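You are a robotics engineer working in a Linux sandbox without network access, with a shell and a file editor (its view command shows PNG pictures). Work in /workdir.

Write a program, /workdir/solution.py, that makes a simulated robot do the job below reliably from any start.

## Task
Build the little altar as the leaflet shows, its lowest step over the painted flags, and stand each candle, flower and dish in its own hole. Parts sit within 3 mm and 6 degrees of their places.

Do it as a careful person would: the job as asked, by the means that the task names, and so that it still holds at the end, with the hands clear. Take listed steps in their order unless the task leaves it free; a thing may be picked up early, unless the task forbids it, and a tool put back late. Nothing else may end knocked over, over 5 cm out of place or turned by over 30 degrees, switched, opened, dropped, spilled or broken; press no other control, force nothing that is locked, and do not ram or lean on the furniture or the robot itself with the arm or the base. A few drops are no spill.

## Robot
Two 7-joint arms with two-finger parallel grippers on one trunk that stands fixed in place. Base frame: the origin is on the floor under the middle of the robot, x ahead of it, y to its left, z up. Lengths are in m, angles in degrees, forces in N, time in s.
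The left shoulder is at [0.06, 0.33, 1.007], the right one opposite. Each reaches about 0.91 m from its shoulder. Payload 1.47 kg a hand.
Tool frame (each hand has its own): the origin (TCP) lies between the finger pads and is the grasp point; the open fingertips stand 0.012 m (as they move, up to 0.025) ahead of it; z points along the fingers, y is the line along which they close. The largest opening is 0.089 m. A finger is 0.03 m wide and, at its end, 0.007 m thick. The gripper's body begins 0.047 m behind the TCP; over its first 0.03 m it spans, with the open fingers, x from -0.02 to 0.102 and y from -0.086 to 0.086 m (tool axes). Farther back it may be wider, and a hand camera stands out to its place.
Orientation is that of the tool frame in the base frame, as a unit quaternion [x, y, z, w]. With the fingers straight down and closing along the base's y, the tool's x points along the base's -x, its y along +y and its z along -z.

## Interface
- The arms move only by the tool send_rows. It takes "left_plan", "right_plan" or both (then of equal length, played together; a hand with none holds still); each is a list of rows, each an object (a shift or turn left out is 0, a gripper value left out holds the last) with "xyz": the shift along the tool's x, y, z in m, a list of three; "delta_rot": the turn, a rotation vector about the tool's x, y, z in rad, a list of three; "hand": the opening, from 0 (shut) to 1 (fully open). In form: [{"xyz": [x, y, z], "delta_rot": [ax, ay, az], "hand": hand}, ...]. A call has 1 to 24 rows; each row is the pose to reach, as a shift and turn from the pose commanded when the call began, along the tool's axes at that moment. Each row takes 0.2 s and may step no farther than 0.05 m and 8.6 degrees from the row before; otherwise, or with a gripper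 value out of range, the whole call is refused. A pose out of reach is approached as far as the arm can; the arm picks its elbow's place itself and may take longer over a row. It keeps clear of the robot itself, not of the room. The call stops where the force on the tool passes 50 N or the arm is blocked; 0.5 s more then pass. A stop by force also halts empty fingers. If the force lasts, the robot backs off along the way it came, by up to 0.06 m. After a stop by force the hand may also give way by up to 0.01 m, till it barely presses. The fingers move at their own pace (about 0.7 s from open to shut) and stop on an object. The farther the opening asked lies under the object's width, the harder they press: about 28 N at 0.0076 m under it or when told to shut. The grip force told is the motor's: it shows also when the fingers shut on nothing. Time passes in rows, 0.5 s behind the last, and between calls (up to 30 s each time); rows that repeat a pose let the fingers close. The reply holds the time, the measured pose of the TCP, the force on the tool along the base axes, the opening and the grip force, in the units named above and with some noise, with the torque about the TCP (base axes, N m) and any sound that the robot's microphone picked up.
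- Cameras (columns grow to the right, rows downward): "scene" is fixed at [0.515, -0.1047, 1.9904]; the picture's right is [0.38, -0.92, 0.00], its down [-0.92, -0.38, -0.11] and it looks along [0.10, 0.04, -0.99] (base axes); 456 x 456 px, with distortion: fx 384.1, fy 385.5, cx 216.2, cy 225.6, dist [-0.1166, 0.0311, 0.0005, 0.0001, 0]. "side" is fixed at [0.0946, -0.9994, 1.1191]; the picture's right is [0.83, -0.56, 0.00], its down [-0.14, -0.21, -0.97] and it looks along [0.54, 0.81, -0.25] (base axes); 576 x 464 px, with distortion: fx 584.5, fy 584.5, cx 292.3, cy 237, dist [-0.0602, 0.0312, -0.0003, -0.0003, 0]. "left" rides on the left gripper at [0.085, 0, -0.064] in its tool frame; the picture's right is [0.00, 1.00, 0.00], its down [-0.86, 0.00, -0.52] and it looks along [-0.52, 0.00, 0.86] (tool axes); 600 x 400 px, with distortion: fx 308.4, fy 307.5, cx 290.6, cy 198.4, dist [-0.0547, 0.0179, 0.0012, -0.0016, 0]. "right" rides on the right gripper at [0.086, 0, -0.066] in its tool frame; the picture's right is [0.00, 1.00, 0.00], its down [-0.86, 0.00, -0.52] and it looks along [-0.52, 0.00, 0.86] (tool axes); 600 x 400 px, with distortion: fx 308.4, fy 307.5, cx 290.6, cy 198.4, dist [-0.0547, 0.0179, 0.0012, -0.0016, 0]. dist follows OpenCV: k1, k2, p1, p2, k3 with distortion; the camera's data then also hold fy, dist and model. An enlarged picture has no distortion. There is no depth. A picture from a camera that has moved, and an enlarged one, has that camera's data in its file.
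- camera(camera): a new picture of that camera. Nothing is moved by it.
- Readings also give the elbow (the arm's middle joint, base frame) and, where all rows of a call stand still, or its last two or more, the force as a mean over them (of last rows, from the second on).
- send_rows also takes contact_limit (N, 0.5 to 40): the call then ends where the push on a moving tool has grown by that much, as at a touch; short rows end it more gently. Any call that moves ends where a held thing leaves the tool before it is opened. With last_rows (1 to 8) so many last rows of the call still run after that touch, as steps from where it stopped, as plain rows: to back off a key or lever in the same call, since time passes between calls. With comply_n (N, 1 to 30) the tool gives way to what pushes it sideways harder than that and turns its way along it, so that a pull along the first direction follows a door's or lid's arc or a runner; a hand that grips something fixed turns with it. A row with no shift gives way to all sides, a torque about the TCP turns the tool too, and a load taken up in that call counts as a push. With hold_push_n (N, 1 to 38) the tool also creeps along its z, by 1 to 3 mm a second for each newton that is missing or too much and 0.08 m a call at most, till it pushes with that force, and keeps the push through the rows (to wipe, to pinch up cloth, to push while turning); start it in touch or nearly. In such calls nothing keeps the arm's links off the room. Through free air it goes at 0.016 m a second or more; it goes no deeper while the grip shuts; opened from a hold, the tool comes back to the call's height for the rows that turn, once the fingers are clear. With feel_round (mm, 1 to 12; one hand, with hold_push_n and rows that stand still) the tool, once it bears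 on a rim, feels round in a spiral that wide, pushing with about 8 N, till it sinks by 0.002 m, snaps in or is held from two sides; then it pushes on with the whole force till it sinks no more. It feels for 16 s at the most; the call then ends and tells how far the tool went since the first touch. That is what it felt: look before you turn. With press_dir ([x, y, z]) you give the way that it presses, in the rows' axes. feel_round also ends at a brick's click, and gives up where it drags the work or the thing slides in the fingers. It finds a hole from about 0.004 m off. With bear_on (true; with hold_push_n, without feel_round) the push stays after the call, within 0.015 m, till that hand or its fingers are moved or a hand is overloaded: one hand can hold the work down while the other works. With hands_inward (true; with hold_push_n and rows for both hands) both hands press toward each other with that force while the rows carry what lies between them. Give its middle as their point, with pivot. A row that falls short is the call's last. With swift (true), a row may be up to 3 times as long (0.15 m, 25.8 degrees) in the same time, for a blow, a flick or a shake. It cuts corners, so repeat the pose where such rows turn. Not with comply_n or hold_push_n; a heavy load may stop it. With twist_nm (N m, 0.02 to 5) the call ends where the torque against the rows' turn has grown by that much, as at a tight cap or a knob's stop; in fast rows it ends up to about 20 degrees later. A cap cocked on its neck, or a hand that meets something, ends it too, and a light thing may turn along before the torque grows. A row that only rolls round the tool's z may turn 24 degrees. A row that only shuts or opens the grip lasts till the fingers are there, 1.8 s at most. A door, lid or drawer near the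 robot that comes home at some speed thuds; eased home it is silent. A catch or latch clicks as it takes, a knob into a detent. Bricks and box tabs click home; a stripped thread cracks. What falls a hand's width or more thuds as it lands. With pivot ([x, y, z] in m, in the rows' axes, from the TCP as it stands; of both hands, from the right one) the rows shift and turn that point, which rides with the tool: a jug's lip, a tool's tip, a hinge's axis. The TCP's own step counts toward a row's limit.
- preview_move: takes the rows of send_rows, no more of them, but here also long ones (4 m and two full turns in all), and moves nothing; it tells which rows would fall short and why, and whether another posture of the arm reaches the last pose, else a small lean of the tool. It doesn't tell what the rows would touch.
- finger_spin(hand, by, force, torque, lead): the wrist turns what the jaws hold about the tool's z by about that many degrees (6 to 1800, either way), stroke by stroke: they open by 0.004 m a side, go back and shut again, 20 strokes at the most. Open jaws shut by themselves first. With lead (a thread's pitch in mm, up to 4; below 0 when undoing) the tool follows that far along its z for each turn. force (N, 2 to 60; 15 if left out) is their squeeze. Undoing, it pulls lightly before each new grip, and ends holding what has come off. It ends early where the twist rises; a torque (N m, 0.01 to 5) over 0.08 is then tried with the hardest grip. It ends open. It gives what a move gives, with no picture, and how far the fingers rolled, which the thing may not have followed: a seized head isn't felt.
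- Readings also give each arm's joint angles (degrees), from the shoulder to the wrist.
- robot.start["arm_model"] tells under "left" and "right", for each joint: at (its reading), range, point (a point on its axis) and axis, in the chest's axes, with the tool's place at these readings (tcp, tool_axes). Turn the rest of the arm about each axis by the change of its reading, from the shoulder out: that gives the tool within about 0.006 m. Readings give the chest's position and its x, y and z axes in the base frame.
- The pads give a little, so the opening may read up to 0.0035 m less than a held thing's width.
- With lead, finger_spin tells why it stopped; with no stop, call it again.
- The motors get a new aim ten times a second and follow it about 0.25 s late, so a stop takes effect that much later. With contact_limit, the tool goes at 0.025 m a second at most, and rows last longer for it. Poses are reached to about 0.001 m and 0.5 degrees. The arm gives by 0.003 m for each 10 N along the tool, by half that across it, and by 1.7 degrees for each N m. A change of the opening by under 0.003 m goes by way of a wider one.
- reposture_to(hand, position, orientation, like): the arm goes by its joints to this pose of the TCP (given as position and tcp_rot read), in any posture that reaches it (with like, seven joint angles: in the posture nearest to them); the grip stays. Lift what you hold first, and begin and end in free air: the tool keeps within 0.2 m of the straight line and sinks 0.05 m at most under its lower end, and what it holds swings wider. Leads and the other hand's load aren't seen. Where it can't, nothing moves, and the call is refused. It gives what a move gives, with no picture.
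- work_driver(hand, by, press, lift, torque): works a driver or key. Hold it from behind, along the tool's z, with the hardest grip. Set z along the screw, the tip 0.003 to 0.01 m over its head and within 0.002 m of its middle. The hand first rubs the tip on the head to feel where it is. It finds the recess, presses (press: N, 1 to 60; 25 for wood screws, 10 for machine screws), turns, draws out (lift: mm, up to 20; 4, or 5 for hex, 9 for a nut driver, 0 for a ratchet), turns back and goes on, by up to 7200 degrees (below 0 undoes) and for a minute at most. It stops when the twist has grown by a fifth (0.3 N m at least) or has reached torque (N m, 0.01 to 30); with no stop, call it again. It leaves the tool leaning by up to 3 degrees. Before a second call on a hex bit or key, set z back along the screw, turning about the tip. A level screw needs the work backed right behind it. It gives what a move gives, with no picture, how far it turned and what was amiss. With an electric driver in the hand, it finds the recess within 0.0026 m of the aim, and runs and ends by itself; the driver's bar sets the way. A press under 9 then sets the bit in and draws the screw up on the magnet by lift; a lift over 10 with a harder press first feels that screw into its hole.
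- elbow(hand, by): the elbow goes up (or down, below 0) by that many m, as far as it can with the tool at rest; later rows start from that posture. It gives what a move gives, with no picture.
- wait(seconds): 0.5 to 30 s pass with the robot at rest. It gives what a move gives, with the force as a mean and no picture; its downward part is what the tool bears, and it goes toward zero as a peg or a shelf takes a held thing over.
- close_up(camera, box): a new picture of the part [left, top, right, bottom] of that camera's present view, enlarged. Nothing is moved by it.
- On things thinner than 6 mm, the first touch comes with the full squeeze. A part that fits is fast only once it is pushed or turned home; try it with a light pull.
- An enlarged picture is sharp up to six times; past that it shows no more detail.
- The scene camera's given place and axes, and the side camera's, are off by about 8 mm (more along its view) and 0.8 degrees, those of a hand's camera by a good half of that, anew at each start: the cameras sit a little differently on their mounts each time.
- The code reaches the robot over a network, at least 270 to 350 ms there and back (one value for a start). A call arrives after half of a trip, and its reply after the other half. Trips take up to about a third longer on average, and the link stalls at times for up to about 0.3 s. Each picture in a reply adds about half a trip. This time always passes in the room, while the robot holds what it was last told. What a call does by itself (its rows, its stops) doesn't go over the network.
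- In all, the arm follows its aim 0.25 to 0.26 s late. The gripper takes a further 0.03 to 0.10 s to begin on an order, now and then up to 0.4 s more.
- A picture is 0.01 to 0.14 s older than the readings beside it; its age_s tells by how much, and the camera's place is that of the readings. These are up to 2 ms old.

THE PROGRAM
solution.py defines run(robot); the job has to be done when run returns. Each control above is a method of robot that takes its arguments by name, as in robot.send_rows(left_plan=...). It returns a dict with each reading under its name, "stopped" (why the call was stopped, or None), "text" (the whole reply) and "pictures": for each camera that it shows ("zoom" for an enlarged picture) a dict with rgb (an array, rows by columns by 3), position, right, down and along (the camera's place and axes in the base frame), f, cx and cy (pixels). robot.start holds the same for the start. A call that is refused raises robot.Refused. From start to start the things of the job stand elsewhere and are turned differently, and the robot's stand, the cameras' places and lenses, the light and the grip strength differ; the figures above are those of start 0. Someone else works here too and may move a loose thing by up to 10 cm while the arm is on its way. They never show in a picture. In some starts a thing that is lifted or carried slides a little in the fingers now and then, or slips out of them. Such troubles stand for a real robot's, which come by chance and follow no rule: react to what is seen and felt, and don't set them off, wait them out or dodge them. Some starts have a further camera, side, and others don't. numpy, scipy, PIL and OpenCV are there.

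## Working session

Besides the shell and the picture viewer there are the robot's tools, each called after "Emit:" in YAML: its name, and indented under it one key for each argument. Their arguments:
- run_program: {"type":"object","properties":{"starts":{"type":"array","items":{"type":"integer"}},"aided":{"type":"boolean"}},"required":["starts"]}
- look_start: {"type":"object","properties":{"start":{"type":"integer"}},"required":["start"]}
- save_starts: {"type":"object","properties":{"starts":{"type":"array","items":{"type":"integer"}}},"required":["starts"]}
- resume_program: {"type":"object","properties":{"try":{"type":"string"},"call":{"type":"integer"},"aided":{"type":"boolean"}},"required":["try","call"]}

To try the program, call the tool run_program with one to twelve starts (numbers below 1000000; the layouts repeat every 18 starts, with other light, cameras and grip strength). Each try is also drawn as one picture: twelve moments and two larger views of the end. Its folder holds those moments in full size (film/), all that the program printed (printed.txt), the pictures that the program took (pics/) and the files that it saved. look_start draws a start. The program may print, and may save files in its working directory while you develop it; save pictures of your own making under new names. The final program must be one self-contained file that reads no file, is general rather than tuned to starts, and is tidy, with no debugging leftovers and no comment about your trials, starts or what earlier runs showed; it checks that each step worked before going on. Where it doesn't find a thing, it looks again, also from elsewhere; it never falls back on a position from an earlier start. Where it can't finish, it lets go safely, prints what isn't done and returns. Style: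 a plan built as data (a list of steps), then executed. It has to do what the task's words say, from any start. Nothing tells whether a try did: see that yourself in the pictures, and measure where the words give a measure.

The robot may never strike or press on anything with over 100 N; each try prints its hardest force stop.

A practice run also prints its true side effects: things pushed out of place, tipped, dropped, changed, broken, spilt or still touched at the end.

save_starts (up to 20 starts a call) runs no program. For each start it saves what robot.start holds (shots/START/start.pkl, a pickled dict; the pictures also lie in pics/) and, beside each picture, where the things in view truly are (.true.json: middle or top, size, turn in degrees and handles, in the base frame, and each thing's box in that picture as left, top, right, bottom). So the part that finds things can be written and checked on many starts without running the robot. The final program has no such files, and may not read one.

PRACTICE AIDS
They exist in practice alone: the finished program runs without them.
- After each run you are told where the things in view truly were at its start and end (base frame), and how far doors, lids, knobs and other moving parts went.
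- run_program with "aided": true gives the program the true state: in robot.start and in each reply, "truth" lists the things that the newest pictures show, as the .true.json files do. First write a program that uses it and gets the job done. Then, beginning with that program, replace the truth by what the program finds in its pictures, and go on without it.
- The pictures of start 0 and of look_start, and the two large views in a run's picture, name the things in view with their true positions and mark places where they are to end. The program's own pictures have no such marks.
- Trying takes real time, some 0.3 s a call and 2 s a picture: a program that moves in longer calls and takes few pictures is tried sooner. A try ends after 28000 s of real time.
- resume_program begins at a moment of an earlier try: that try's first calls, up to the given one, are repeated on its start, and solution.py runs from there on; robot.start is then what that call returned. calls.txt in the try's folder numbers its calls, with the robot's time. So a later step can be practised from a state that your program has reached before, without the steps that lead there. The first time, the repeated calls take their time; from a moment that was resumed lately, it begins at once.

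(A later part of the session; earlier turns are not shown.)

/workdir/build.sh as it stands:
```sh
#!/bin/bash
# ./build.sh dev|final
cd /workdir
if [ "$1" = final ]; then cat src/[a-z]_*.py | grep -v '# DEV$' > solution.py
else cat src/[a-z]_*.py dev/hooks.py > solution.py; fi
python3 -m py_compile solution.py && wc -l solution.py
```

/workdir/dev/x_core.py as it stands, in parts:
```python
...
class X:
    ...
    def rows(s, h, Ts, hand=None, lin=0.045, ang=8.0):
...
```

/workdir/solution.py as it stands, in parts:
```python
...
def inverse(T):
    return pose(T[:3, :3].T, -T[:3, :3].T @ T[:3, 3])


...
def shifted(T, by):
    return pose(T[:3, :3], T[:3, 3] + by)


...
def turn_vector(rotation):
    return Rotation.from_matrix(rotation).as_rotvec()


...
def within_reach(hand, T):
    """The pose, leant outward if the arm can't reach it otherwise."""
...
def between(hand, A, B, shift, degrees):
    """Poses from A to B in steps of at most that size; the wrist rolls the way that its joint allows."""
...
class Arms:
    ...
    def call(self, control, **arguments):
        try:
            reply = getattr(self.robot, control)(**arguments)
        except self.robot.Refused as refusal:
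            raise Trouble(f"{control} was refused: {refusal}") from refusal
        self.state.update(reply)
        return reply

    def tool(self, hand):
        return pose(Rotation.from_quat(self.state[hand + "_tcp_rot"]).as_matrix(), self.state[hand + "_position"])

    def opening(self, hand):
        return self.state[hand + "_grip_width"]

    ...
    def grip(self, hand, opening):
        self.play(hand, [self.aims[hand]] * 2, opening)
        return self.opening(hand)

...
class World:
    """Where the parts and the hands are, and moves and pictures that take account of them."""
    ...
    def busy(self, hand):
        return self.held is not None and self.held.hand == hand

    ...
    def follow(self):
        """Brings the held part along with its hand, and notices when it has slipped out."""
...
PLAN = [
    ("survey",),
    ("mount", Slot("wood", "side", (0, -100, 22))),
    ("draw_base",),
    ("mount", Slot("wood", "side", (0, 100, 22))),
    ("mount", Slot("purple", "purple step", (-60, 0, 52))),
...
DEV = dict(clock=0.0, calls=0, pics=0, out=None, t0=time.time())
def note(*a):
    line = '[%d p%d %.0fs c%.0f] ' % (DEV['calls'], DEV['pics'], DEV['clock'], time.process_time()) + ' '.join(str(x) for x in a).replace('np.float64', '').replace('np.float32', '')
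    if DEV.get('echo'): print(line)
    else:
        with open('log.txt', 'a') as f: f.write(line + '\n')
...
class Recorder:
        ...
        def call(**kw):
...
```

Emit:
run_program:
  starts: [255,256,257,258,259,260,261,262,263,264]
  aided: true

```text
start 255: the program ran to its end; ended at 502 s after 226 calls; force stops 0; side effects: none; picture: runs/027_start255/film.png
truly, at the start (base frame, m): altar base middle [0.79, -0.061, 0.751], turned -92.0 degrees; stepped side middle [0.845, -0.272, 0.8], turned -90.0 degrees; stepped side middle [0.845, -0.328, 0.8], turned -90.0 degrees; altar step middle [0.737, 0.144, 0.756], turned -1.0 degrees; altar step middle [0.703, 0.343, 0.756], turned 1.0 degrees; altar step middle [0.706, 0.246, 0.756], turned 1.0 degrees; wooden cross middle [0.695, -0.32, 0.799], turned -90.0 degrees; arch post middle [0.645, -0.27, 0.791], turned -90.0 degrees; potted marigold middle [0.695, -0.27, 0.772], turned -90.0 degrees; altar candle middle [0.645, -0.32, 0.773], turned -90.0 degrees; altar candle middle [0.595, -0.32, 0.773], turned -90.0 degrees; gourd bowl middle [0.64, 0.061, 0.753], turned -90.0 degrees; arch post middle [0.645, -0.37, 0.791], turned -90.0 degrees; potted marigold middle [0.695, -0.37, 0.772], turned -90.0 degrees; altar candle middle [0.595, -0.27, 0.773], turned -90.0 degrees; altar candle middle [0.595, -0.37, 0.773], turned -90.0 degrees
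truly, at the end (base frame, m): altar base middle [0.627, -0.078, 0.751], turned -91.0 degrees; stepped side middle [0.628, 0.021, 0.802], turned -91.0 degrees; stepped side middle [0.625, -0.178, 0.802], turned -91.0 degrees; altar step middle [0.737, 0.144, 0.756], turned -1.0 degrees; altar step middle [0.703, 0.343, 0.756], turned 1.0 degrees; altar step middle [0.706, 0.246, 0.756], turned 1.0 degrees; wooden cross middle [0.695, -0.32, 0.799], turned -90.0 degrees; arch post middle [0.645, -0.27, 0.791], turned -90.0 degrees; potted marigold middle [0.695, -0.27, 0.772], turned -90.0 degrees; altar candle middle [0.645, -0.32, 0.773], turned -90.0 degrees; altar candle middle [0.595, -0.32, 0.773], turned -90.0 degrees; gourd bowl middle [0.641, 0.436, 0.753], turned -57.0 degrees; arch post middle [0.645, -0.37, 0.791], turned -90.0 degrees; potted marigold middle [0.695, -0.37, 0.772], turned -90.0 degrees; altar candle middle [0.595, -0.27, 0.773], turned -90.0 degrees; altar candle middle [0.595, -0.37, 0.773], turned -90.0 degrees
Trouble in the step mount: the wood side slipped out of the fingers
The altar is built.

start 256: the program ran to its end; ended at 667 s after 287 calls; force stops 0; side effects: none; picture: runs/027_start256/film.png
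truly, at the start (base frame, m): altar base middle [0.756, -0.061, 0.751], turned -86.0 degrees; stepped side middle [0.845, -0.272, 0.8], turned -90.0 degrees; stepped side middle [0.845, -0.328, 0.8], turned -90.0 degrees; altar step middle [0.7, 0.156, 0.756], turned -1.0 degrees; altar step middle [0.74, 0.347, 0.756], turned 0.0 degrees; altar step middle [0.723, 0.254, 0.756], turned 3.0 degrees; wooden cross middle [0.695, -0.32, 0.799], turned -90.0 degrees; arch post middle [0.645, -0.27, 0.791], turned -90.0 degrees; potted marigold middle [0.695, -0.27, 0.772], turned -90.0 degrees; altar candle middle [0.645, -0.32, 0.773], turned -90.0 degrees; altar candle middle [0.595, -0.32, 0.773], turned -90.0 degrees; gourd bowl middle [0.558, 0.063, 0.753], turned -84.0 degrees; arch post middle [0.645, -0.37, 0.791], turned -90.0 degrees; potted marigold middle [0.695, -0.37, 0.772], turned -90.0 degrees; altar candle middle [0.595, -0.27, 0.773], turned -90.0 degrees; altar candle middle [0.595, -0.37, 0.773], turned -90.0 degrees
truly, at the end (base frame, m): altar base middle [0.629, -0.063, 0.751], turned -91.0 degrees; stepped side middle [0.63, 0.037, 0.802], turned -91.0 degrees; stepped side middle [0.627, -0.163, 0.802], turned -91.0 degrees; altar step middle [0.7, 0.156, 0.756], turned -1.0 degrees; altar step middle [0.74, 0.347, 0.756], turned 0.0 degrees; altar step middle [0.723, 0.254, 0.756], turned 3.0 degrees; wooden cross middle [0.695, -0.32, 0.799], turned -90.0 degrees; arch post middle [0.645, -0.27, 0.791], turned -90.0 degrees; potted marigold middle [0.695, -0.27, 0.772], turned -90.0 degrees; altar candle middle [0.645, -0.32, 0.773], turned -90.0 degrees; altar candle middle [0.595, -0.32, 0.773], turned -90.0 degrees; gourd bowl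 middle [0.572, 0.424, 0.753], turned -51.0 degrees; arch post middle [0.645, -0.37, 0.791], turned -90.0 degrees; potted marigold middle [0.695, -0.37, 0.772], turned -90.0 degrees; altar candle middle [0.595, -0.27, 0.773], turned -90.0 degrees; altar candle middle [0.595, -0.37, 0.773], turned -90.0 degrees
Trouble in the step mount: the wood side slipped out of the fingers
Trouble in the step mount: the wood side couldn't be lifted from where it lay
Trouble in the step mount: the wood side couldn't be lifted from where it lay
Trouble in the step mount: the wood side couldn't be lifted from where it lay
The altar is built.

start 257: the program ran to its end; ended at 509 s after 226 calls; force stops 0; side effects: none; picture: runs/027_start257/film.png
truly, at the start (base frame, m): altar base middle [0.775, -0.053, 0.751], turned -78.0 degrees; stepped side middle [0.845, -0.272, 0.8], turned -90.0 degrees; stepped side middle [0.845, -0.328, 0.8], turned -90.0 degrees; altar step middle [0.758, 0.167, 0.756], turned 4.0 degrees; altar step middle [0.76, 0.393, 0.754], turned -4.0 degrees; altar step middle [0.72, 0.299, 0.756], turned -1.0 degrees; wooden cross middle [0.695, -0.32, 0.799], turned -90.0 degrees; arch post middle [0.645, -0.27, 0.791], turned -90.0 degrees; potted marigold middle [0.695, -0.27, 0.772], turned -90.0 degrees; altar candle middle [0.645, -0.32, 0.773], turned -90.0 degrees; altar candle middle [0.595, -0.32, 0.773], turned -90.0 degrees; gourd bowl middle [0.602, 0.009, 0.753], turned -79.0 degrees; arch post middle [0.645, -0.37, 0.791], turned -90.0 degrees; potted marigold middle [0.695, -0.37, 0.772], turned -90.0 degrees; altar candle middle [0.595, -0.27, 0.773], turned -90.0 degrees; altar candle middle [0.595, -0.37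, 0.773], turned -90.0 degrees
truly, at the end (base frame, m): altar base middle [0.628, -0.061, 0.751], turned -91.0 degrees; stepped side middle [0.629, 0.041, 0.802], turned -91.0 degrees; stepped side middle [0.627, -0.161, 0.802], turned -91.0 degrees; altar step middle [0.758, 0.167, 0.756], turned 4.0 degrees; altar step middle [0.76, 0.393, 0.754], turned -4.0 degrees; altar step middle [0.72, 0.299, 0.756], turned -1.0 degrees; wooden cross middle [0.695, -0.32, 0.799], turned -90.0 degrees; arch post middle [0.645, -0.27, 0.791], turned -90.0 degrees; potted marigold middle [0.695, -0.27, 0.772], turned -90.0 degrees; altar candle middle [0.645, -0.32, 0.773], turned -90.0 degrees; altar candle middle [0.595, -0.32, 0.773], turned -90.0 degrees; gourd bowl middle [0.57, -0.465, 0.753], turned -127.0 degrees; arch post middle [0.645, -0.37, 0.791], turned -90.0 degrees; potted marigold middle [0.695, -0.37, 0.772], turned -90.0 degrees; altar candle middle [0.595, -0.27, 0.773], turned -90.0 degrees; altar candle middle [0.595, -0.37, 0.773], turned -90.0 degrees
Trouble in the step mount: the wood side slipped out of the fingers
The altar is built.

start 258: the program ran to its end; ended at 567 s after 256 calls; force stops 0; side effects: none; picture: runs/027_start258/film.png
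truly, at the start (base frame, m): altar base middle [0.796, -0.059, 0.751], turned -74.0 degrees; stepped side middle [0.845, -0.272, 0.8], turned -90.0 degrees; stepped side middle [0.845, -0.328, 0.8], turned -90.0 degrees; altar step middle [0.755, 0.159, 0.756], turned 0.0 degrees; altar step middle [0.74, 0.347, 0.756], turned 0.0 degrees; altar step middle [0.778, 0.248, 0.756], turned -4.0 degrees; wooden cross middle [0.695, -0.32, 0.799], turned -90.0 degrees; arch post middle [0.645, -0.27, 0.791], turned -90.0 degrees; potted marigold middle [0.695, -0.27, 0.772], turned -90.0 degrees; altar candle middle [0.645, -0.32, 0.773], turned -90.0 degrees; altar candle middle [0.595, -0.32, 0.773], turned -90.0 degrees; gourd bowl middle [0.593, 0.06, 0.753], turned -71.0 degrees; arch post middle [0.645, -0.37, 0.791], turned -90.0 degrees; potted marigold middle [0.695, -0.37, 0.772], turned -90.0 degrees; altar candle middle [0.595, -0.27, 0.773], turned -90.0 degrees; altar candle middle [0.595, -0.37, 0.773], turned -90.0 degrees
truly, at the end (base frame, m): altar base middle [0.626, -0.06, 0.751], turned -91.0 degrees; stepped side middle [0.627, 0.04, 0.802], turned -91.0 degrees; stepped side middle [0.625, -0.16, 0.802], turned -90.0 degrees; altar step middle [0.755, 0.159, 0.756], turned 0.0 degrees; altar step middle [0.74, 0.347, 0.756], turned 0.0 degrees; altar step middle [0.778, 0.248, 0.756], turned -4.0 degrees; wooden cross middle [0.695, -0.32, 0.799], turned -90.0 degrees; arch post middle [0.645, -0.27, 0.791], turned -90.0 degrees; potted marigold middle [0.695, -0.27, 0.772], turned -90.0 degrees; altar candle middle [0.645, -0.32, 0.773], turned -90.0 degrees; altar candle middle [0.595, -0.32, 0.773], turned -90.0 degrees; gourd bowl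 middle [0.567, 0.232, 0.753], turned -61.0 degrees; arch post middle [0.645, -0.37, 0.791], turned -90.0 degrees; potted marigold middle [0.695, -0.37, 0.772], turned -90.0 degrees; altar candle middle [0.595, -0.27, 0.773], turned -90.0 degrees; altar candle middle [0.595, -0.37, 0.773], turned -90.0 degrees
Trouble in the step draw_base: the cream bowl isn't where it was
Trouble in the step mount: the wood side slipped out of the fingers
The altar is built.

start 259: the program ran to its end; ended at 514 s after 230 calls; force stops 0; side effects: none; picture: runs/027_start259/film.png
truly, at the start (base frame, m): altar base middle [0.745, -0.062, 0.751], turned -92.0 degrees; stepped side middle [0.845, -0.272, 0.8], turned -90.0 degrees; stepped side middle [0.845, -0.328, 0.8], turned -90.0 degrees; altar step middle [0.744, 0.166, 0.756], turned 5.0 degrees; altar step middle [0.705, 0.368, 0.756], turned -1.0 degrees; altar step middle [0.755, 0.258, 0.756], turned 0.0 degrees; wooden cross middle [0.695, -0.32, 0.799], turned -90.0 degrees; arch post middle [0.645, -0.27, 0.791], turned -90.0 degrees; potted marigold middle [0.695, -0.27, 0.772], turned -90.0 degrees; altar candle middle [0.645, -0.32, 0.773], turned -90.0 degrees; altar candle middle [0.595, -0.32, 0.773], turned -90.0 degrees; gourd bowl middle [0.574, 0.074, 0.753], turned -88.0 degrees; arch post middle [0.645, -0.37, 0.791], turned -90.0 degrees; potted marigold middle [0.695, -0.37, 0.772], turned -90.0 degrees; altar candle middle [0.595, -0.27, 0.773], turned -90.0 degrees; altar candle middle [0.595, -0.37, 0.773], turned -90.0 degrees
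truly, at the end (base frame, m): altar base middle [0.629, -0.058, 0.751], turned -91.0 degrees; stepped side middle [0.632, 0.041, 0.802], turned -91.0 degrees; stepped side middle [0.627, -0.158, 0.802], turned -91.0 degrees; altar step middle [0.744, 0.166, 0.756], turned 5.0 degrees; altar step middle [0.705, 0.368, 0.756], turned -1.0 degrees; altar step middle [0.755, 0.258, 0.756], turned 0.0 degrees; wooden cross middle [0.695, -0.32, 0.799], turned -90.0 degrees; arch post middle [0.645, -0.27, 0.791], turned -90.0 degrees; potted marigold middle [0.695, -0.27, 0.772], turned -90.0 degrees; altar candle middle [0.645, -0.32, 0.773], turned -90.0 degrees; altar candle middle [0.595, -0.32, 0.773], turned -90.0 degrees; gourd bowl middle [0.569, 0.46, 0.753], turned -42.0 degrees; arch post middle [0.645, -0.37, 0.791], turned -90.0 degrees; potted marigold middle [0.695, -0.37, 0.772], turned -90.0 degrees; altar candle middle [0.595, -0.27, 0.773], turned -90.0 degrees; altar candle middle [0.595, -0.37, 0.773], turned -90.0 degrees
Trouble in the step mount: the wood side slipped out of the fingers
The altar is built.

start 260: the program ran to its end; ended at 572 s after 244 calls; force stops 0; side effects: none; picture: runs/027_start260/film.png
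truly, at the start (base frame, m): altar base middle [0.742, -0.051, 0.751], turned -92.0 degrees; stepped side middle [0.845, -0.272, 0.8], turned -90.0 degrees; stepped side middle [0.845, -0.328, 0.8], turned -90.0 degrees; altar step middle [0.719, 0.174, 0.756], turned 2.0 degrees; altar step middle [0.758, 0.364, 0.756], turned -1.0 degrees; altar step middle [0.686, 0.281, 0.756], turned 1.0 degrees; wooden cross middle [0.695, -0.32, 0.799], turned -90.0 degrees; arch post middle [0.645, -0.27, 0.791], turned -90.0 degrees; potted marigold middle [0.695, -0.27, 0.772], turned -90.0 degrees; altar candle middle [0.645, -0.32, 0.773], turned -90.0 degrees; altar candle middle [0.595, -0.32, 0.773], turned -90.0 degrees; gourd bowl middle [0.576, 0.095, 0.753], turned -76.0 degrees; arch post middle [0.645, -0.37, 0.791], turned -90.0 degrees; potted marigold middle [0.695, -0.37, 0.772], turned -90.0 degrees; altar candle middle [0.595, -0.27, 0.773], turned -90.0 degrees; altar candle middle [0.595, -0.37, 0.773], turned -90.0 degrees
truly, at the end (base frame, m): altar base middle [0.626, -0.058, 0.751], turned -91.0 degrees; stepped side middle [0.628, 0.041, 0.802], turned -91.0 degrees; stepped side middle [0.624, -0.158, 0.802], turned -91.0 degrees; altar step middle [0.719, 0.174, 0.756], turned 2.0 degrees; altar step middle [0.758, 0.364, 0.756], turned -1.0 degrees; altar step middle [0.686, 0.281, 0.756], turned 1.0 degrees; wooden cross middle [0.695, -0.32, 0.799], turned -90.0 degrees; arch post middle [0.645, -0.27, 0.791], turned -90.0 degrees; potted marigold middle [0.695, -0.27, 0.772], turned -90.0 degrees; altar candle middle [0.645, -0.32, 0.773], turned -90.0 degrees; altar candle middle [0.595, -0.32, 0.773], turned -90.0 degrees; gourd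 bowl middle [0.569, 0.424, 0.753], turned -43.0 degrees; arch post middle [0.645, -0.37, 0.791], turned -90.0 degrees; potted marigold middle [0.695, -0.37, 0.772], turned -90.0 degrees; altar candle middle [0.595, -0.27, 0.773], turned -90.0 degrees; altar candle middle [0.595, -0.37, 0.773], turned -90.0 degrees
Trouble in the step mount: the wood side slipped out of the fingers
The altar is built.

start 261: the program ran to its end; ended at 518 s after 220 calls; force stops 0; side effects: none; picture: runs/027_start261/film.png
truly, at the start (base frame, m): altar base middle [0.79, -0.072, 0.751], turned -94.0 degrees; stepped side middle [0.845, -0.272, 0.8], turned -90.0 degrees; stepped side middle [0.845, -0.328, 0.8], turned -90.0 degrees; altar step middle [0.685, 0.164, 0.754], turned -2.0 degrees; altar step middle [0.737, 0.369, 0.756], turned 1.0 degrees; altar step middle [0.702, 0.254, 0.756], turned -4.0 degrees; wooden cross middle [0.695, -0.32, 0.799], turned -90.0 degrees; arch post middle [0.645, -0.27, 0.791], turned -90.0 degrees; potted marigold middle [0.695, -0.27, 0.772], turned -90.0 degrees; altar candle middle [0.645, -0.32, 0.773], turned -90.0 degrees; altar candle middle [0.595, -0.32, 0.773], turned -90.0 degrees; gourd bowl middle [0.601, 0.089, 0.753], turned -76.0 degrees; arch post middle [0.645, -0.37, 0.791], turned -90.0 degrees; potted marigold middle [0.695, -0.37, 0.772], turned -90.0 degrees; altar candle middle [0.595, -0.27, 0.773], turned -90.0 degrees; altar candle middle [0.595, -0.37, 0.773], turned -90.0 degrees
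truly, at the end (base frame, m): altar base middle [0.627, -0.069, 0.751], turned -91.0 degrees; stepped side middle [0.63, 0.031, 0.802], turned -91.0 degrees; stepped side middle [0.625, -0.169, 0.802], turned -91.0 degrees; altar step middle [0.685, 0.164, 0.754], turned -2.0 degrees; altar step middle [0.737, 0.369, 0.756], turned 1.0 degrees; altar step middle [0.702, 0.254, 0.756], turned -4.0 degrees; wooden cross middle [0.695, -0.32, 0.799], turned -90.0 degrees; arch post middle [0.645, -0.27, 0.791], turned -90.0 degrees; potted marigold middle [0.695, -0.27, 0.772], turned -90.0 degrees; altar candle middle [0.645, -0.32, 0.773], turned -90.0 degrees; altar candle middle [0.595, -0.32, 0.773], turned -90.0 degrees; gourd bowl middle [0.572, 0.446, 0.753], turned -37.0 degrees; arch post middle [0.645, -0.37, 0.791], turned -90.0 degrees; potted marigold middle [0.695, -0.37, 0.772], turned -90.0 degrees; altar candle middle [0.595, -0.27, 0.773], turned -90.0 degrees; altar candle middle [0.595, -0.37, 0.773], turned -90.0 degrees
Trouble in the step mount: the wood side slipped out of the fingers
The altar is built.

start 262: the program ran to its end; ended at 453 s after 205 calls; force stops 0; side effects: none; picture: runs/027_start262/film.png
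truly, at the start (base frame, m): altar base middle [0.785, -0.04, 0.751], turned -75.0 degrees; stepped side middle [0.845, -0.272, 0.8], turned -90.0 degrees; stepped side middle [0.845, -0.328, 0.8], turned -90.0 degrees; altar step middle [0.74, 0.173, 0.756], turned 0.0 degrees; altar step middle [0.745, 0.373, 0.756], turned 0.0 degrees; altar step middle [0.705, 0.267, 0.756], turned -2.0 degrees; wooden cross middle [0.695, -0.32, 0.799], turned -90.0 degrees; arch post middle [0.645, -0.27, 0.791], turned -90.0 degrees; potted marigold middle [0.695, -0.27, 0.772], turned -90.0 degrees; altar candle middle [0.645, -0.32, 0.773], turned -90.0 degrees; altar candle middle [0.595, -0.32, 0.773], turned -90.0 degrees; gourd bowl middle [0.568, 0.025, 0.753], turned -85.0 degrees; arch post middle [0.645, -0.37, 0.791], turned -90.0 degrees; potted marigold middle [0.695, -0.37, 0.772], turned -90.0 degrees; altar candle middle [0.595, -0.27, 0.773], turned -90.0 degrees; altar candle middle [0.595, -0.37, 0.773], turned -90.0 degrees
truly, at the end (base frame, m): altar base middle [0.628, -0.062, 0.751], turned -91.0 degrees; stepped side middle [0.627, -0.162, 0.802], turned -91.0 degrees; stepped side middle [0.63, 0.038, 0.802], turned -91.0 degrees; altar step middle [0.74, 0.173, 0.756], turned 0.0 degrees; altar step middle [0.745, 0.373, 0.756], turned 0.0 degrees; altar step middle [0.705, 0.267, 0.756], turned -2.0 degrees; wooden cross middle [0.695, -0.32, 0.799], turned -90.0 degrees; arch post middle [0.645, -0.27, 0.791], turned -90.0 degrees; potted marigold middle [0.695, -0.27, 0.772], turned -90.0 degrees; altar candle middle [0.645, -0.32, 0.773], turned -90.0 degrees; altar candle middle [0.595, -0.32, 0.773], turned -90.0 degrees; gourd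 bowl middle [0.568, 0.447, 0.753], turned -43.0 degrees; arch post middle [0.645, -0.37, 0.791], turned -90.0 degrees; potted marigold middle [0.695, -0.37, 0.772], turned -90.0 degrees; altar candle middle [0.595, -0.27, 0.773], turned -90.0 degrees; altar candle middle [0.595, -0.37, 0.773], turned -90.0 degrees
Trouble in the step mount: the wood side slipped out of the fingers
The altar is built.

start 263: the program ran to its end; ended at 498 s after 222 calls; force stops 0; side effects: none; picture: runs/027_start263/film.png
truly, at the start (base frame, m): altar base middle [0.742, -0.088, 0.751], turned -91.0 degrees; stepped side middle [0.845, -0.272, 0.8], turned -90.0 degrees; stepped side middle [0.845, -0.328, 0.8], turned -90.0 degrees; altar step middle [0.735, 0.17, 0.756], turned -1.0 degrees; altar step middle [0.761, 0.374, 0.756], turned 3.0 degrees; altar step middle [0.687, 0.249, 0.756], turned 0.0 degrees; wooden cross middle [0.695, -0.32, 0.799], turned -90.0 degrees; arch post middle [0.645, -0.27, 0.791], turned -90.0 degrees; potted marigold middle [0.695, -0.27, 0.772], turned -90.0 degrees; altar candle middle [0.645, -0.32, 0.773], turned -90.0 degrees; altar candle middle [0.595, -0.32, 0.773], turned -90.0 degrees; gourd bowl middle [0.571, 0.011, 0.753], turned -106.0 degrees; arch post middle [0.645, -0.37, 0.791], turned -90.0 degrees; potted marigold middle [0.695, -0.37, 0.772], turned -90.0 degrees; altar candle middle [0.595, -0.27, 0.773], turned -90.0 degrees; altar candle middle [0.595, -0.37, 0.773], turned -90.0 degrees
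truly, at the end (base frame, m): altar base middle [0.629, -0.06, 0.751], turned -91.0 degrees; stepped side middle [0.632, 0.04, 0.802], turned -91.0 degrees; stepped side middle [0.627, -0.16, 0.802], turned -91.0 degrees; altar step middle [0.735, 0.17, 0.756], turned -1.0 degrees; altar step middle [0.761, 0.374, 0.756], turned 3.0 degrees; altar step middle [0.687, 0.249, 0.756], turned 0.0 degrees; wooden cross middle [0.695, -0.32, 0.799], turned -90.0 degrees; arch post middle [0.645, -0.27, 0.791], turned -90.0 degrees; potted marigold middle [0.695, -0.27, 0.772], turned -90.0 degrees; altar candle middle [0.645, -0.32, 0.773], turned -90.0 degrees; altar candle middle [0.595, -0.32, 0.773], turned -90.0 degrees; gourd bowl middle [0.567, 0.424, 0.753], turned -62.0 degrees; arch post middle [0.645, -0.37, 0.791], turned -90.0 degrees; potted marigold middle [0.695, -0.37, 0.772], turned -90.0 degrees; altar candle middle [0.595, -0.27, 0.773], turned -90.0 degrees; altar candle middle [0.595, -0.37, 0.773], turned -90.0 degrees
Trouble in the step mount: the wood side slipped out of the fingers
The altar is built.

start 264: the program ran to its end; ended at 506 s after 225 calls; force stops 0; side effects: none; picture: runs/027_start264/film.png
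truly, at the start (base frame, m): altar base middle [0.79, -0.064, 0.751], turned -95.0 degrees; stepped side middle [0.845, -0.272, 0.8], turned -90.0 degrees; stepped side middle [0.845, -0.328, 0.8], turned -90.0 degrees; altar step middle [0.741, 0.164, 0.756], turned 2.0 degrees; altar step middle [0.666, 0.378, 0.756], turned -6.0 degrees; altar step middle [0.698, 0.281, 0.756], turned 3.0 degrees; wooden cross middle [0.695, -0.32, 0.799], turned -90.0 degrees; arch post middle [0.645, -0.27, 0.791], turned -90.0 degrees; potted marigold middle [0.695, -0.27, 0.772], turned -90.0 degrees; altar candle middle [0.645, -0.32, 0.773], turned -90.0 degrees; altar candle middle [0.595, -0.32, 0.773], turned -90.0 degrees; gourd bowl middle [0.608, 0.044, 0.753], turned -84.0 degrees; arch post middle [0.645, -0.37, 0.791], turned -90.0 degrees; potted marigold middle [0.695, -0.37, 0.772], turned -90.0 degrees; altar candle middle [0.595, -0.27, 0.773], turned -90.0 degrees; altar candle middle [0.595, -0.37, 0.773], turned -90.0 degrees
truly, at the end (base frame, m): altar base middle [0.626, -0.061, 0.751], turned -91.0 degrees; stepped side middle [0.628, 0.039, 0.802], turned -91.0 degrees; stepped side middle [0.624, -0.161, 0.802], turned -91.0 degrees; altar step middle [0.741, 0.164, 0.756], turned 2.0 degrees; altar step middle [0.666, 0.378, 0.756], turned -6.0 degrees; altar step middle [0.698, 0.281, 0.756], turned 3.0 degrees; wooden cross middle [0.695, -0.32, 0.799], turned -90.0 degrees; arch post middle [0.645, -0.27, 0.791], turned -90.0 degrees; potted marigold middle [0.695, -0.27, 0.772], turned -90.0 degrees; altar candle middle [0.645, -0.32, 0.773], turned -90.0 degrees; altar candle middle [0.595, -0.32, 0.773], turned -90.0 degrees; gourd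 bowl middle [0.643, 0.474, 0.753], turned -44.0 degrees; arch post middle [0.645, -0.37, 0.791], turned -90.0 degrees; potted marigold middle [0.695, -0.37, 0.772], turned -90.0 degrees; altar candle middle [0.595, -0.27, 0.773], turned -90.0 degrees; altar candle middle [0.595, -0.37, 0.773], turned -90.0 degrees
Trouble in the step mount: the wood side slipped out of the fingers
The altar is built.
```

```bash
cd /workdir; for s in 255 256 257 258 259 260 261 262 263 264; do echo == $s; sed -n '/DROP/,$p' runs/027_start$s/log.txt | grep -E "DROP|TROUBLE|park s|slid|deeper|take side|grip|gap|feel|DOUBT|misfit" | sed 's/^\[[^]]*\] //' | cut -c1-110 | awk '{printf "%s | ", $0} END {print ""}' | sed 's/ q\[[^]]*\]//g; s/  */ /g' | cut -c1-700; sed -n '/DROP/,$p' runs/027_start$s/log.txt | grep -E "seek wood|settled" | grep -E "\(\(0\.[6-9]|settled 0\.[6-9]" | cut -c1-110 | head -2; done
```

```text
== 255
DROP 1 14 19 [ 0.665 -0.017 0.901] | TROUBLE the wood side slipped out of the fingers | park side [ 0.616 -0.026 0.766] 63.38028169014087 | take side left 11.2 <0.735 0.066 0.787 yaw-89 lean12 sp17> <0.571 0.064 0.787 yaw-27 lean12 sp1 | deeper (0.2 -0.4 -5.9|0.1 0.1 0.2) [1.0, -0.5, 2.2] | grip 0.0602 [-0.5, 0.3, 3.4] (0.5 -0.3 1.0|0.0 -0.2 0.0) | gap (0.4 0.7 3.5|0.1 -0.0 0.3) [-0.3, -0.3, 0.3] stopped in row 15 (left hand): the force on the tool changed | gap (0.7 0.7 3.2|-0.3 0.3 -0.2) [-0.2, 0.6, 1.6] stopped in row 5 (left hand): the force on the tool changed b | take side right 10.2 <0.567 0.066 0.789 yaw-27 lean36 sp117> <0.688 -0.004 0.846 yaw-91 lean-54 | deeper (1.5 -1.0 -3.2|-0.2
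[176 p42 377s c57] seek wood side 90 0.744 [((0.92), array([0.676, 0.025, 0.766])), ((0.38), array([0.707, 0.0
== 256
DROP 1 9 19 [ 0.733 -0.109 0.961] | TROUBLE the wood side slipped out of the fingers | slide side left <0.846 0.024 0.778 yaw0 lean45 sp11> [-0.075 0. 0. ] | TROUBLE the wood side couldn't be lifted from where it lay | slide side left <0.846 0.024 0.777 yaw0 lean45 sp11> [-0.075 0. 0. ] | slid (-1.3 0.6 -1.7|0.2 -0.0 0.1) (-71.5 0.1 0.2|-0.2 -0.8 -0.1) [2.1, 0.2, 7.3] None | TROUBLE the wood side couldn't be lifted from where it lay | slide side left <0.783 0.025 0.779 yaw0 lean31 sp43> [0.025 0. 0. ] | slid (-1.1 -0.4 -2.0|0.1 -0.2 -0.2) (25.6 -0.7 -0.3|-0.1 -0.2 -0.0) [-2.8, -0.5, 7.8] None | TROUBLE the wood side couldn't be lifted from where it lay | park side [ 0.616 -0.026 0.766] 63.38
[171 p41 368s c60] seek wood side 90 0.744 [((0.95), array([ 0.885, -0.021,  0.745]))]
[190 p46 421s c65] settled 0.99 (-0.5 -0.5 -2.2|1.3 -2.5 0.3)
== 257
DROP 1 12 19 [ 0.696 -0.044 0.927] | TROUBLE the wood side slipped out of the fingers | park side [ 0.688 -0.026 0.767] 63.38028169014087 | take side right 11.3 <0.633 -0.038 0.789 yaw0 lean0 sp79> <0.652 -0.074 0.788 yaw63 lean0 sp79 | grip 0.0565 [-1.2, 0.1, 1.2] (-0.9 -0.2 1.0|0.0 0.0 0.0) | gap (-0.3 -0.2 1.6|0.1 -0.4 -0.0) [-0.6, 0.5, 0.3] stopped in row 16 (right hand): the force on the tool chang | gap (1.3 0.4 1.6|0.2 -0.1 -0.0) [-0.1, -0.5, 0.1] stopped in row 6 (right hand): the force on the tool changed | take side right 11.0 <0.639 0.066 0.790 yaw-27 lean36 sp72> <0.689 0.016 0.847 yaw-91 lean-54 s | deeper (0.3 0.0 -4.2|-0.0 -0.0 0.2) [-0.4, 0.8, 0.0] | grip 0.06 [0.5, -0.6, 3.4
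[176 p41 382s c57] seek wood side 90 0.744 [((0.87), array([ 0.692, -0.008,  0.767]))]
== 258
DROP 1 15 19 [0.648 0.021 0.888] | TROUBLE the wood side slipped out of the fingers | park side [ 0.688 -0.038 0.767] 63.38028169014087 | take side left 8.6 <0.718 0.103 0.788 yaw-89 lean12 sp45> <0.643 0.052 0.788 yaw-27 lean12 sp12 | deeper (0.0 0.0 -6.8|0.0 0.0 0.1) [1.1, 0.0, 0.0] | grip 0.06 [0.2, 1.0, -0.6] (0.2 0.0 -0.2|0.0 0.0 0.0) | gap (0.4 -0.1 2.9|0.1 0.3 -0.2) [-0.9, 0.1, 1.5] stopped in row 14 (left hand): the force on the tool changed | gap (0.0 0.4 3.0|-0.0 -0.1 0.0) [-0.1, 0.9, 0.6] stopped in row 5 (left hand): the force on the tool changed b | take side right 10.7 <0.639 0.054 0.790 yaw-27 lean36 sp79> <0.688 0.015 0.848 yaw-91 lean-54 s | deeper (0.0 0.3 -4.3|-0.2 -0.2 0.
[203 p49 430s c77] seek wood side 90 0.764 [((0.91), array([0.658, 0.062, 0.767]))]
== 259
DROP 1 13 19 [ 0.679 -0.018 0.912] | TROUBLE the wood side slipped out of the fingers | park side [ 0.616 -0.002 0.766] 63.38028169014087 | take side right 11.5 <0.646 -0.012 0.787 yaw-1 lean0 sp57> <0.580 -0.050 0.787 yaw63 lean0 sp133 q | deeper (0.9 -0.1 -5.8|0.1 0.0 -0.2) [0.6, 0.7, -0.6] | grip 0.0566 [0.4, 1.1, 2.0] (0.9 -0.1 0.6|-0.1 0.0 -0.0) | gap (0.5 -0.2 1.4|0.0 -0.2 0.3) [0.6, 0.3, -0.9] stopped in row 16 (right hand): the force on the tool changed | take side right 10.7 <0.566 0.090 0.789 yaw-27 lean45 sp100> <0.690 0.019 0.848 yaw-91 lean-45 | deeper (0.9 1.0 -3.0|-0.1 -0.0 -0.3) [-0.3, 0.6, 0.8] | grip 0.0599 [0.1, -0.7, 2.5] (0.1 0.3 0.7|0.0 0.0 0.0) | gap (0.4 -0.0 1.4|-0.0
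[181 p43 393s c57] seek wood side 90 0.744 [((0.94), array([0.705, 0.017, 0.766]))]
== 260
DROP 1 9 19 [ 0.735 -0.099 0.964] | TROUBLE the wood side slipped out of the fingers | take side right 1.2 <0.784 -0.131 0.823 yaw-0 lean20 sp50> <0.636 0.041 0.824 yaw-1 lean20 sp103 q | grip 0.0083 [-0.7, -1.1, 0.4] (2.5 -0.0 1.9|-0.0 -0.0 0.0) | gap (-0.5 0.1 0.4|-0.3 -0.1 0.0) [0.2, -0.1, 0.4] stopped in row 18 (right hand): the force on the tool change | misfit 0.93 (-0.3 -0.1 0.6|0.1 -0.0 -0.0) wood side | 
== 261
DROP 1 12 19 [ 0.69 -0.046 0.926] | TROUBLE the wood side slipped out of the fingers | park side [ 0.688 -0.026 0.766] 63.38028169014087 | take side right 11.4 <0.652 -0.040 0.788 yaw0 lean-0 sp64> <0.652 -0.074 0.787 yaw63 lean0 sp79 | grip 0.0564 [0.1, 0.1, 3.0] (0.1 -0.1 0.5|0.2 0.0 0.1) | gap (-0.4 -0.2 1.0|0.2 -0.2 0.1) [-0.9, 0.5, 0.8] stopped in row 16 (right hand): the force on the tool change | take side right 10.6 <0.639 0.066 0.790 yaw-27 lean36 sp72> <0.688 0.007 0.847 yaw-91 lean-54 s | deeper (1.0 1.0 -3.8|-0.3 -0.0 -0.3) [0.3, 0.7, 3.4] | grip 0.0603 [0.1, 0.6, 2.3] (-0.1 0.7 1.1|0.1 0.1 0.0) | gap (-0.0 -0.2 0.6|0.1 -0.0 0.1) [-0.7, 0.0, 0.0] stopped in row 18 (right hand): t
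[172 p41 390s c58] seek wood side 90 0.745 [((0.91), array([ 0.711, -0.009,  0.767]))]
== 262
DROP 1 9 20 [ 0.739 -0.128 0.975] | TROUBLE the wood side slipped out of the fingers | take side right 7.9 <0.770 -0.091 0.780 yaw-39 lean46 sp25> <0.689 0.015 0.849 yaw-91 lean-36 s | deeper (0.4 -0.5 -6.6|0.3 0.1 -0.0) [0.2, 0.4, 0.6] | grip 0.06 [0.3, -0.6, 0.3] (-0.1 -0.1 -0.1|-0.0 -0.1 0.0) | gap (0.6 0.2 0.1|0.1 0.1 -0.1) [0.5, 0.3, 0.9] stopped in row 19 (right hand): the force on the tool changed b | misfit 0.86 (0.1 -0.0 0.5|0.0 -0.1 -0.1) wood side | 
[175 p42 373s c64] seek wood side 90 0.744 [((0.62), array([ 0.765, -0.168,  0.76 ]))]
[175 p42 373s c70] seek wood side 90 0.744 [((0.95), array([ 0.765, -0.168,  0.76 ]))]
== 263
DROP 1 9 19 [ 0.739 -0.103 0.962] | TROUBLE the wood side slipped out of the fingers | park side [ 0.567 -0.028 0.852] -88.73239436619718 | take side right 8.2 <0.826 -0.137 0.884 yaw12 lean27 sp36> <0.567 -0.021 0.905 yaw-89 lean27 sp47 | grip 0.008 [0.8, 0.5, 0.3] (0.4 0.2 1.2|-0.2 0.0 -0.3) | gap (-0.1 0.5 1.3|0.0 -0.1 0.3) [0.0, 0.1, 0.5] stopped in row 16 (right hand): the force on the tool changed | take side right 7.2 <0.568 -0.090 0.844 yaw-89 lean-52 sp187> <0.639 0.040 0.824 yaw-1 lean38 sp12 | grip 0.008 [0.3, 0.8, -0.2] (-0.6 0.4 0.4|-0.0 0.0 -0.1) | gap (0.4 0.2 0.5|-0.1 -0.2 0.0) [-0.1, 0.0, 0.8] stopped in row 19 (right hand): the force on the tool changed | misfit 0.94 (0.2 -
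[173 p41 374s c65] seek wood side 90 0.83 [((0.83), array([ 0.872, -0.127,  0.831])), ((0.34), array([ 0.872, 
== 264
DROP 1 14 19 [0.659 0.001 0.901] | TROUBLE the wood side slipped out of the fingers | park side [ 0.658 -0.059 0.767] 48.16901408450707 | take side left 11.0 <0.731 0.078 0.789 yaw-88 lean12 sp25> <0.638 0.040 0.790 yaw-42 lean12 sp1 | deeper (-0.1 -0.1 -6.6|0.1 0.0 0.1) [0.6, -0.7, 0.6] | grip 0.0601 [0.1, 0.2, 2.4] (0.4 0.0 0.9|-0.0 0.2 -0.0) | gap (0.5 0.3 1.5|0.0 -0.0 -0.1) [-0.5, 0.5, 0.4] stopped in row 15 (left hand): the force on the tool changed | gap (0.3 0.4 1.5|0.0 -0.0 -0.1) [-1.3, 0.5, 2.3] stopped in row 6 (left hand): the force on the tool changed b | take side right 10.3 <0.634 0.043 0.790 yaw-42 lean45 sp55> <0.687 0.016 0.849 yaw-91 lean-45 s | deeper (-0.1 -0.2 -3.5|-0.0 
[171 p41 368s c64] seek wood side 90 0.744 [((0.98), array([0.673, 0.036, 0.767]))]
```

```bash
cd /workdir && sed -n '/DROP/,$p' runs/027_start257/log.txt | cut -c1-200 | head -24; sed -n '/DROP/,$p' runs/027_start256/log.txt | cut -c1-170 | head -20
```

```text
[157 p37 342s c48] DROP 1 12 19 [ 0.696 -0.044  0.927]
[159 p37 344s c48] TROUBLE the wood side slipped out of the fingers 
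[176 p41 382s c49] settled 0.12 (-4.6 -9.4 -22.0|1.2 -2.5 1.0)
[176 p41 382s c53] seek wood side 0 0.76 [((0.15), array([ 0.722, -0.261,  0.804])), ((0.14), array([0.769, 0.023, 0.789]))]
[176 p41 382s c55] seek wood side 90 0.744 []
[176 p41 382s c57] seek wood side 90 0.744 [((0.87), array([ 0.692, -0.008,  0.767]))]
[176 p41 382s c57] goal [ 0.624 -0.06   0.74 ] (-3.9 0.5 -0.2|0.0 0.0 0.7)
[176 p41 382s c77] park side [ 0.688 -0.026  0.767] 63.38028169014087
[176 p41 382s c77] take side right 11.3 <0.633 -0.038 0.789 yaw0 lean0 sp79 q[-1 55 28]> <0.652 -0.074 0.788 yaw63 lean0 sp79 q[  0  54 -40]>
[179 p42 418s c77] refit side 0.94 (0.3 0.2 -0.9|0.8 -0.1 0.0)
[182 p43 421s c77] refit side 0.85 (-0.1 -0.1 -0.4|0.1 0.0 -0.0)
[185 p44 425s c77] refit side 0.78 (-0.0 -0.1 -0.5|0.5 0.2 -0.1)
[186 p44 428s c77] deeper (0.6 0.1 -6.3|0.2 -0.1 -0.0) [0.4, -1.2, 2.2]
[188 p44 431s c77] grip 0.0565 [-1.2, 0.1, 1.2] (-0.9 -0.2 1.0|0.0 0.0 0.0)
[193 p44 444s c77] gap (-0.3 -0.2 1.6|0.1 -0.4 -0.0) [-0.6, 0.5, 0.3] stopped in row 16 (right hand): the force on the tool changed by as much as was asked; the commanded pose now lies on the row's li
[194 p44 446s c77] gap (1.3 0.4 1.6|0.2 -0.1 -0.0) [-0.1, -0.5, 0.1] stopped in row 6 (right hand): the force on the tool changed by as much as was asked; the commanded pose now lies on the row's line
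[196 p44 450s c78] take side right 11.0 <0.639 0.066 0.790 yaw-27 lean36 sp72 q[-48  48 101]> <0.689 0.016 0.847 yaw-91 lean-54 sp68 q[66 57 66]>
[199 p45 455s c78] refit side 0.83 (0.3 1.2 0.7|-0.1 -0.5 -0.1)
[202 p46 459s c78] refit side 0.93 (0.0 -0.2 -0.2|-0.0 -0.0 -0.0)
[205 p47 463s c78] refit side 0.89 (-0.2 0.1 -0.3|-0.1 -0.0 -0.0)
[206 p47 465s c78] deeper (0.3 0.0 -4.2|-0.0 -0.0 0.2) [-0.4, 0.8, 0.0]
[208 p47 469s c78] grip 0.06 [0.5, -0.6, 3.4] (0.1 0.5 0.9|0.1 -0.0 -0.1)
[213 p47 485s c78] watch ('right', 'left') <0.698 0.158 0.937 yaw60 lean-22 sp10 q[20 92 67]>
[216 p49 486s c79]   trial 0.79 257 (-0.3 2.0 -0.8|0.5 0.1 0.1)
[154 p37 331s c45] DROP 1 9 19 [ 0.733 -0.109  0.961]
[156 p37 334s c45] TROUBLE the wood side slipped out of the fingers 
[171 p41 368s c47] settled 0.09 (-9.2 7.4 13.3|3.4 -2.1 0.6)
[171 p41 368s c52] seek wood side 0 0.76 [((0.19), array([ 0.743, -0.261,  0.795])), ((0.18), array([ 0.868, -0.023,  0.79 ]))]
[171 p41 368s c56] seek wood side 90 0.744 [((0.39), array([ 0.916, -0.053,  0.747])), ((0.27), array([ 0.845, -0.022,  0.748]))]
[171 p41 368s c60] seek wood side 90 0.744 [((0.95), array([ 0.885, -0.021,  0.745]))]
[171 p41 368s c60] goal [ 0.624 -0.06   0.74 ] (-3.9 4.3 -0.2|0.0 -0.0 0.7)
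[171 p41 368s c64] slide side left <0.846 0.024 0.778 yaw0 lean45 sp11 q[-43  23  61]> [-0.075  0.     0.   ]
[174 p42 392s c64] refit side 0.88 (0.2 -0.7 -3.0|2.0 -3.0 0.3)
[175 p42 394s c64] TROUBLE the wood side couldn't be lifted from where it lay 
[190 p46 421s c65] settled 0.99 (-0.5 -0.5 -2.2|1.3 -2.5 0.3)
[190 p46 421s c65] goal [ 0.624 -0.06   0.74 ] (-3.9 4.3 -0.2|0.0 -0.0 0.7)
[190 p46 421s c69] slide side left <0.846 0.024 0.777 yaw0 lean45 sp11 q[-43  23  61]> [-0.075  0.     0.   ]
[193 p47 432s c69] refit side 0.87 (0.7 -0.2 -0.9|0.6 -0.6 0.0)
[195 p47 440s c69] slid (-1.3 0.6 -1.7|0.2 -0.0 0.1) (-71.5 0.1 0.2|-0.2 -0.8 -0.1) [2.1, 0.2, 7.3] None
[196 p47 442s c69] TROUBLE the wood side couldn't be lifted from where it lay 
[212 p51 476s c71] settled 0.36 (14.8 1.9 4.0|-1.5 5.1 17.9)
[212 p51 476s c76] seek wood side 0 0.76 [((0.15), array([ 0.781, -0.002,  0.799])), ((0.13), array([0.792, 0.015, 0.796]))]
[212 p51 476s c81] seek wood side 90 0.744 [((0.51), array([ 0.829, -0.006,  0.746]))]
[212 p51 476s c86] seek wood side 90 0.744 [((0.9), array([ 0.829, -0.006,  0.745]))]
```

```bash
cd /workdir && cat > dev/drop4.py <<'E'

# ---- DEV: let one step go somewhere in its carry
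del PLAN[7:-1]
_travel = World.travel
def _dropping(self, hand, goal, opening=None):
    if 'drop' not in DEV:
        rng = np.random.default_rng(int(np.asarray(self.arms.robot.start['pictures']['scene']['rgb'], np.int64).sum()))
        DEV['drop'] = [int(rng.integers(2, 5)), rng.uniform(0.1, 1), rng.uniform(-0.004, 0.004, 3) * [1, 1, 0]]
    if self.busy(hand) and 'step' in self.held.part.kind and DEV['drop'][0] == len(self.mounted):
        DEV['drop'][0] = None
        way = self.way(hand, goal, self.arms.opening(hand))[0]
        poses = [within_reach(hand, T) for A, B in zip([self.arms.aims[hand]] + way, way) for T in between(hand, A, B, 0.03, 7)]
        n = int(DEV['drop'][1] * min(len(poses) - 1, 21)); rows = []; poses = [shifted(T, DEV['drop'][2] * min(1, (k + 1) / 2)) for k, T in enumerate(poses)]
        for k, T in enumerate(poses[:n + 2]):
            step = inverse(self.arms.aims[hand]) @ T
            rows.append({"xyz": step[:3, 3].tolist(), "delta_rot": turn_vector(step[:3, :3]).tolist(), "hand": 0.70 if k >= n else 0})
        self.arms.call('send_rows', **{hand + '_plan': rows}); self.arms.aims[hand] = self.arms.tool(hand)
        note('DROP', len(self.mounted), n, len(poses), self.arms.tool(hand)[:3, 3])
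        self.arms.call('wait', seconds=0.5); self.arms.grip(hand, 0); self.follow()
    return _travel(self, hand, goal, opening)
World.travel = _dropping
E
cp -r src src_027; ./build.sh dev && cat dev/drop4.py >> solution.py
```

```text
2094 solution.py
```

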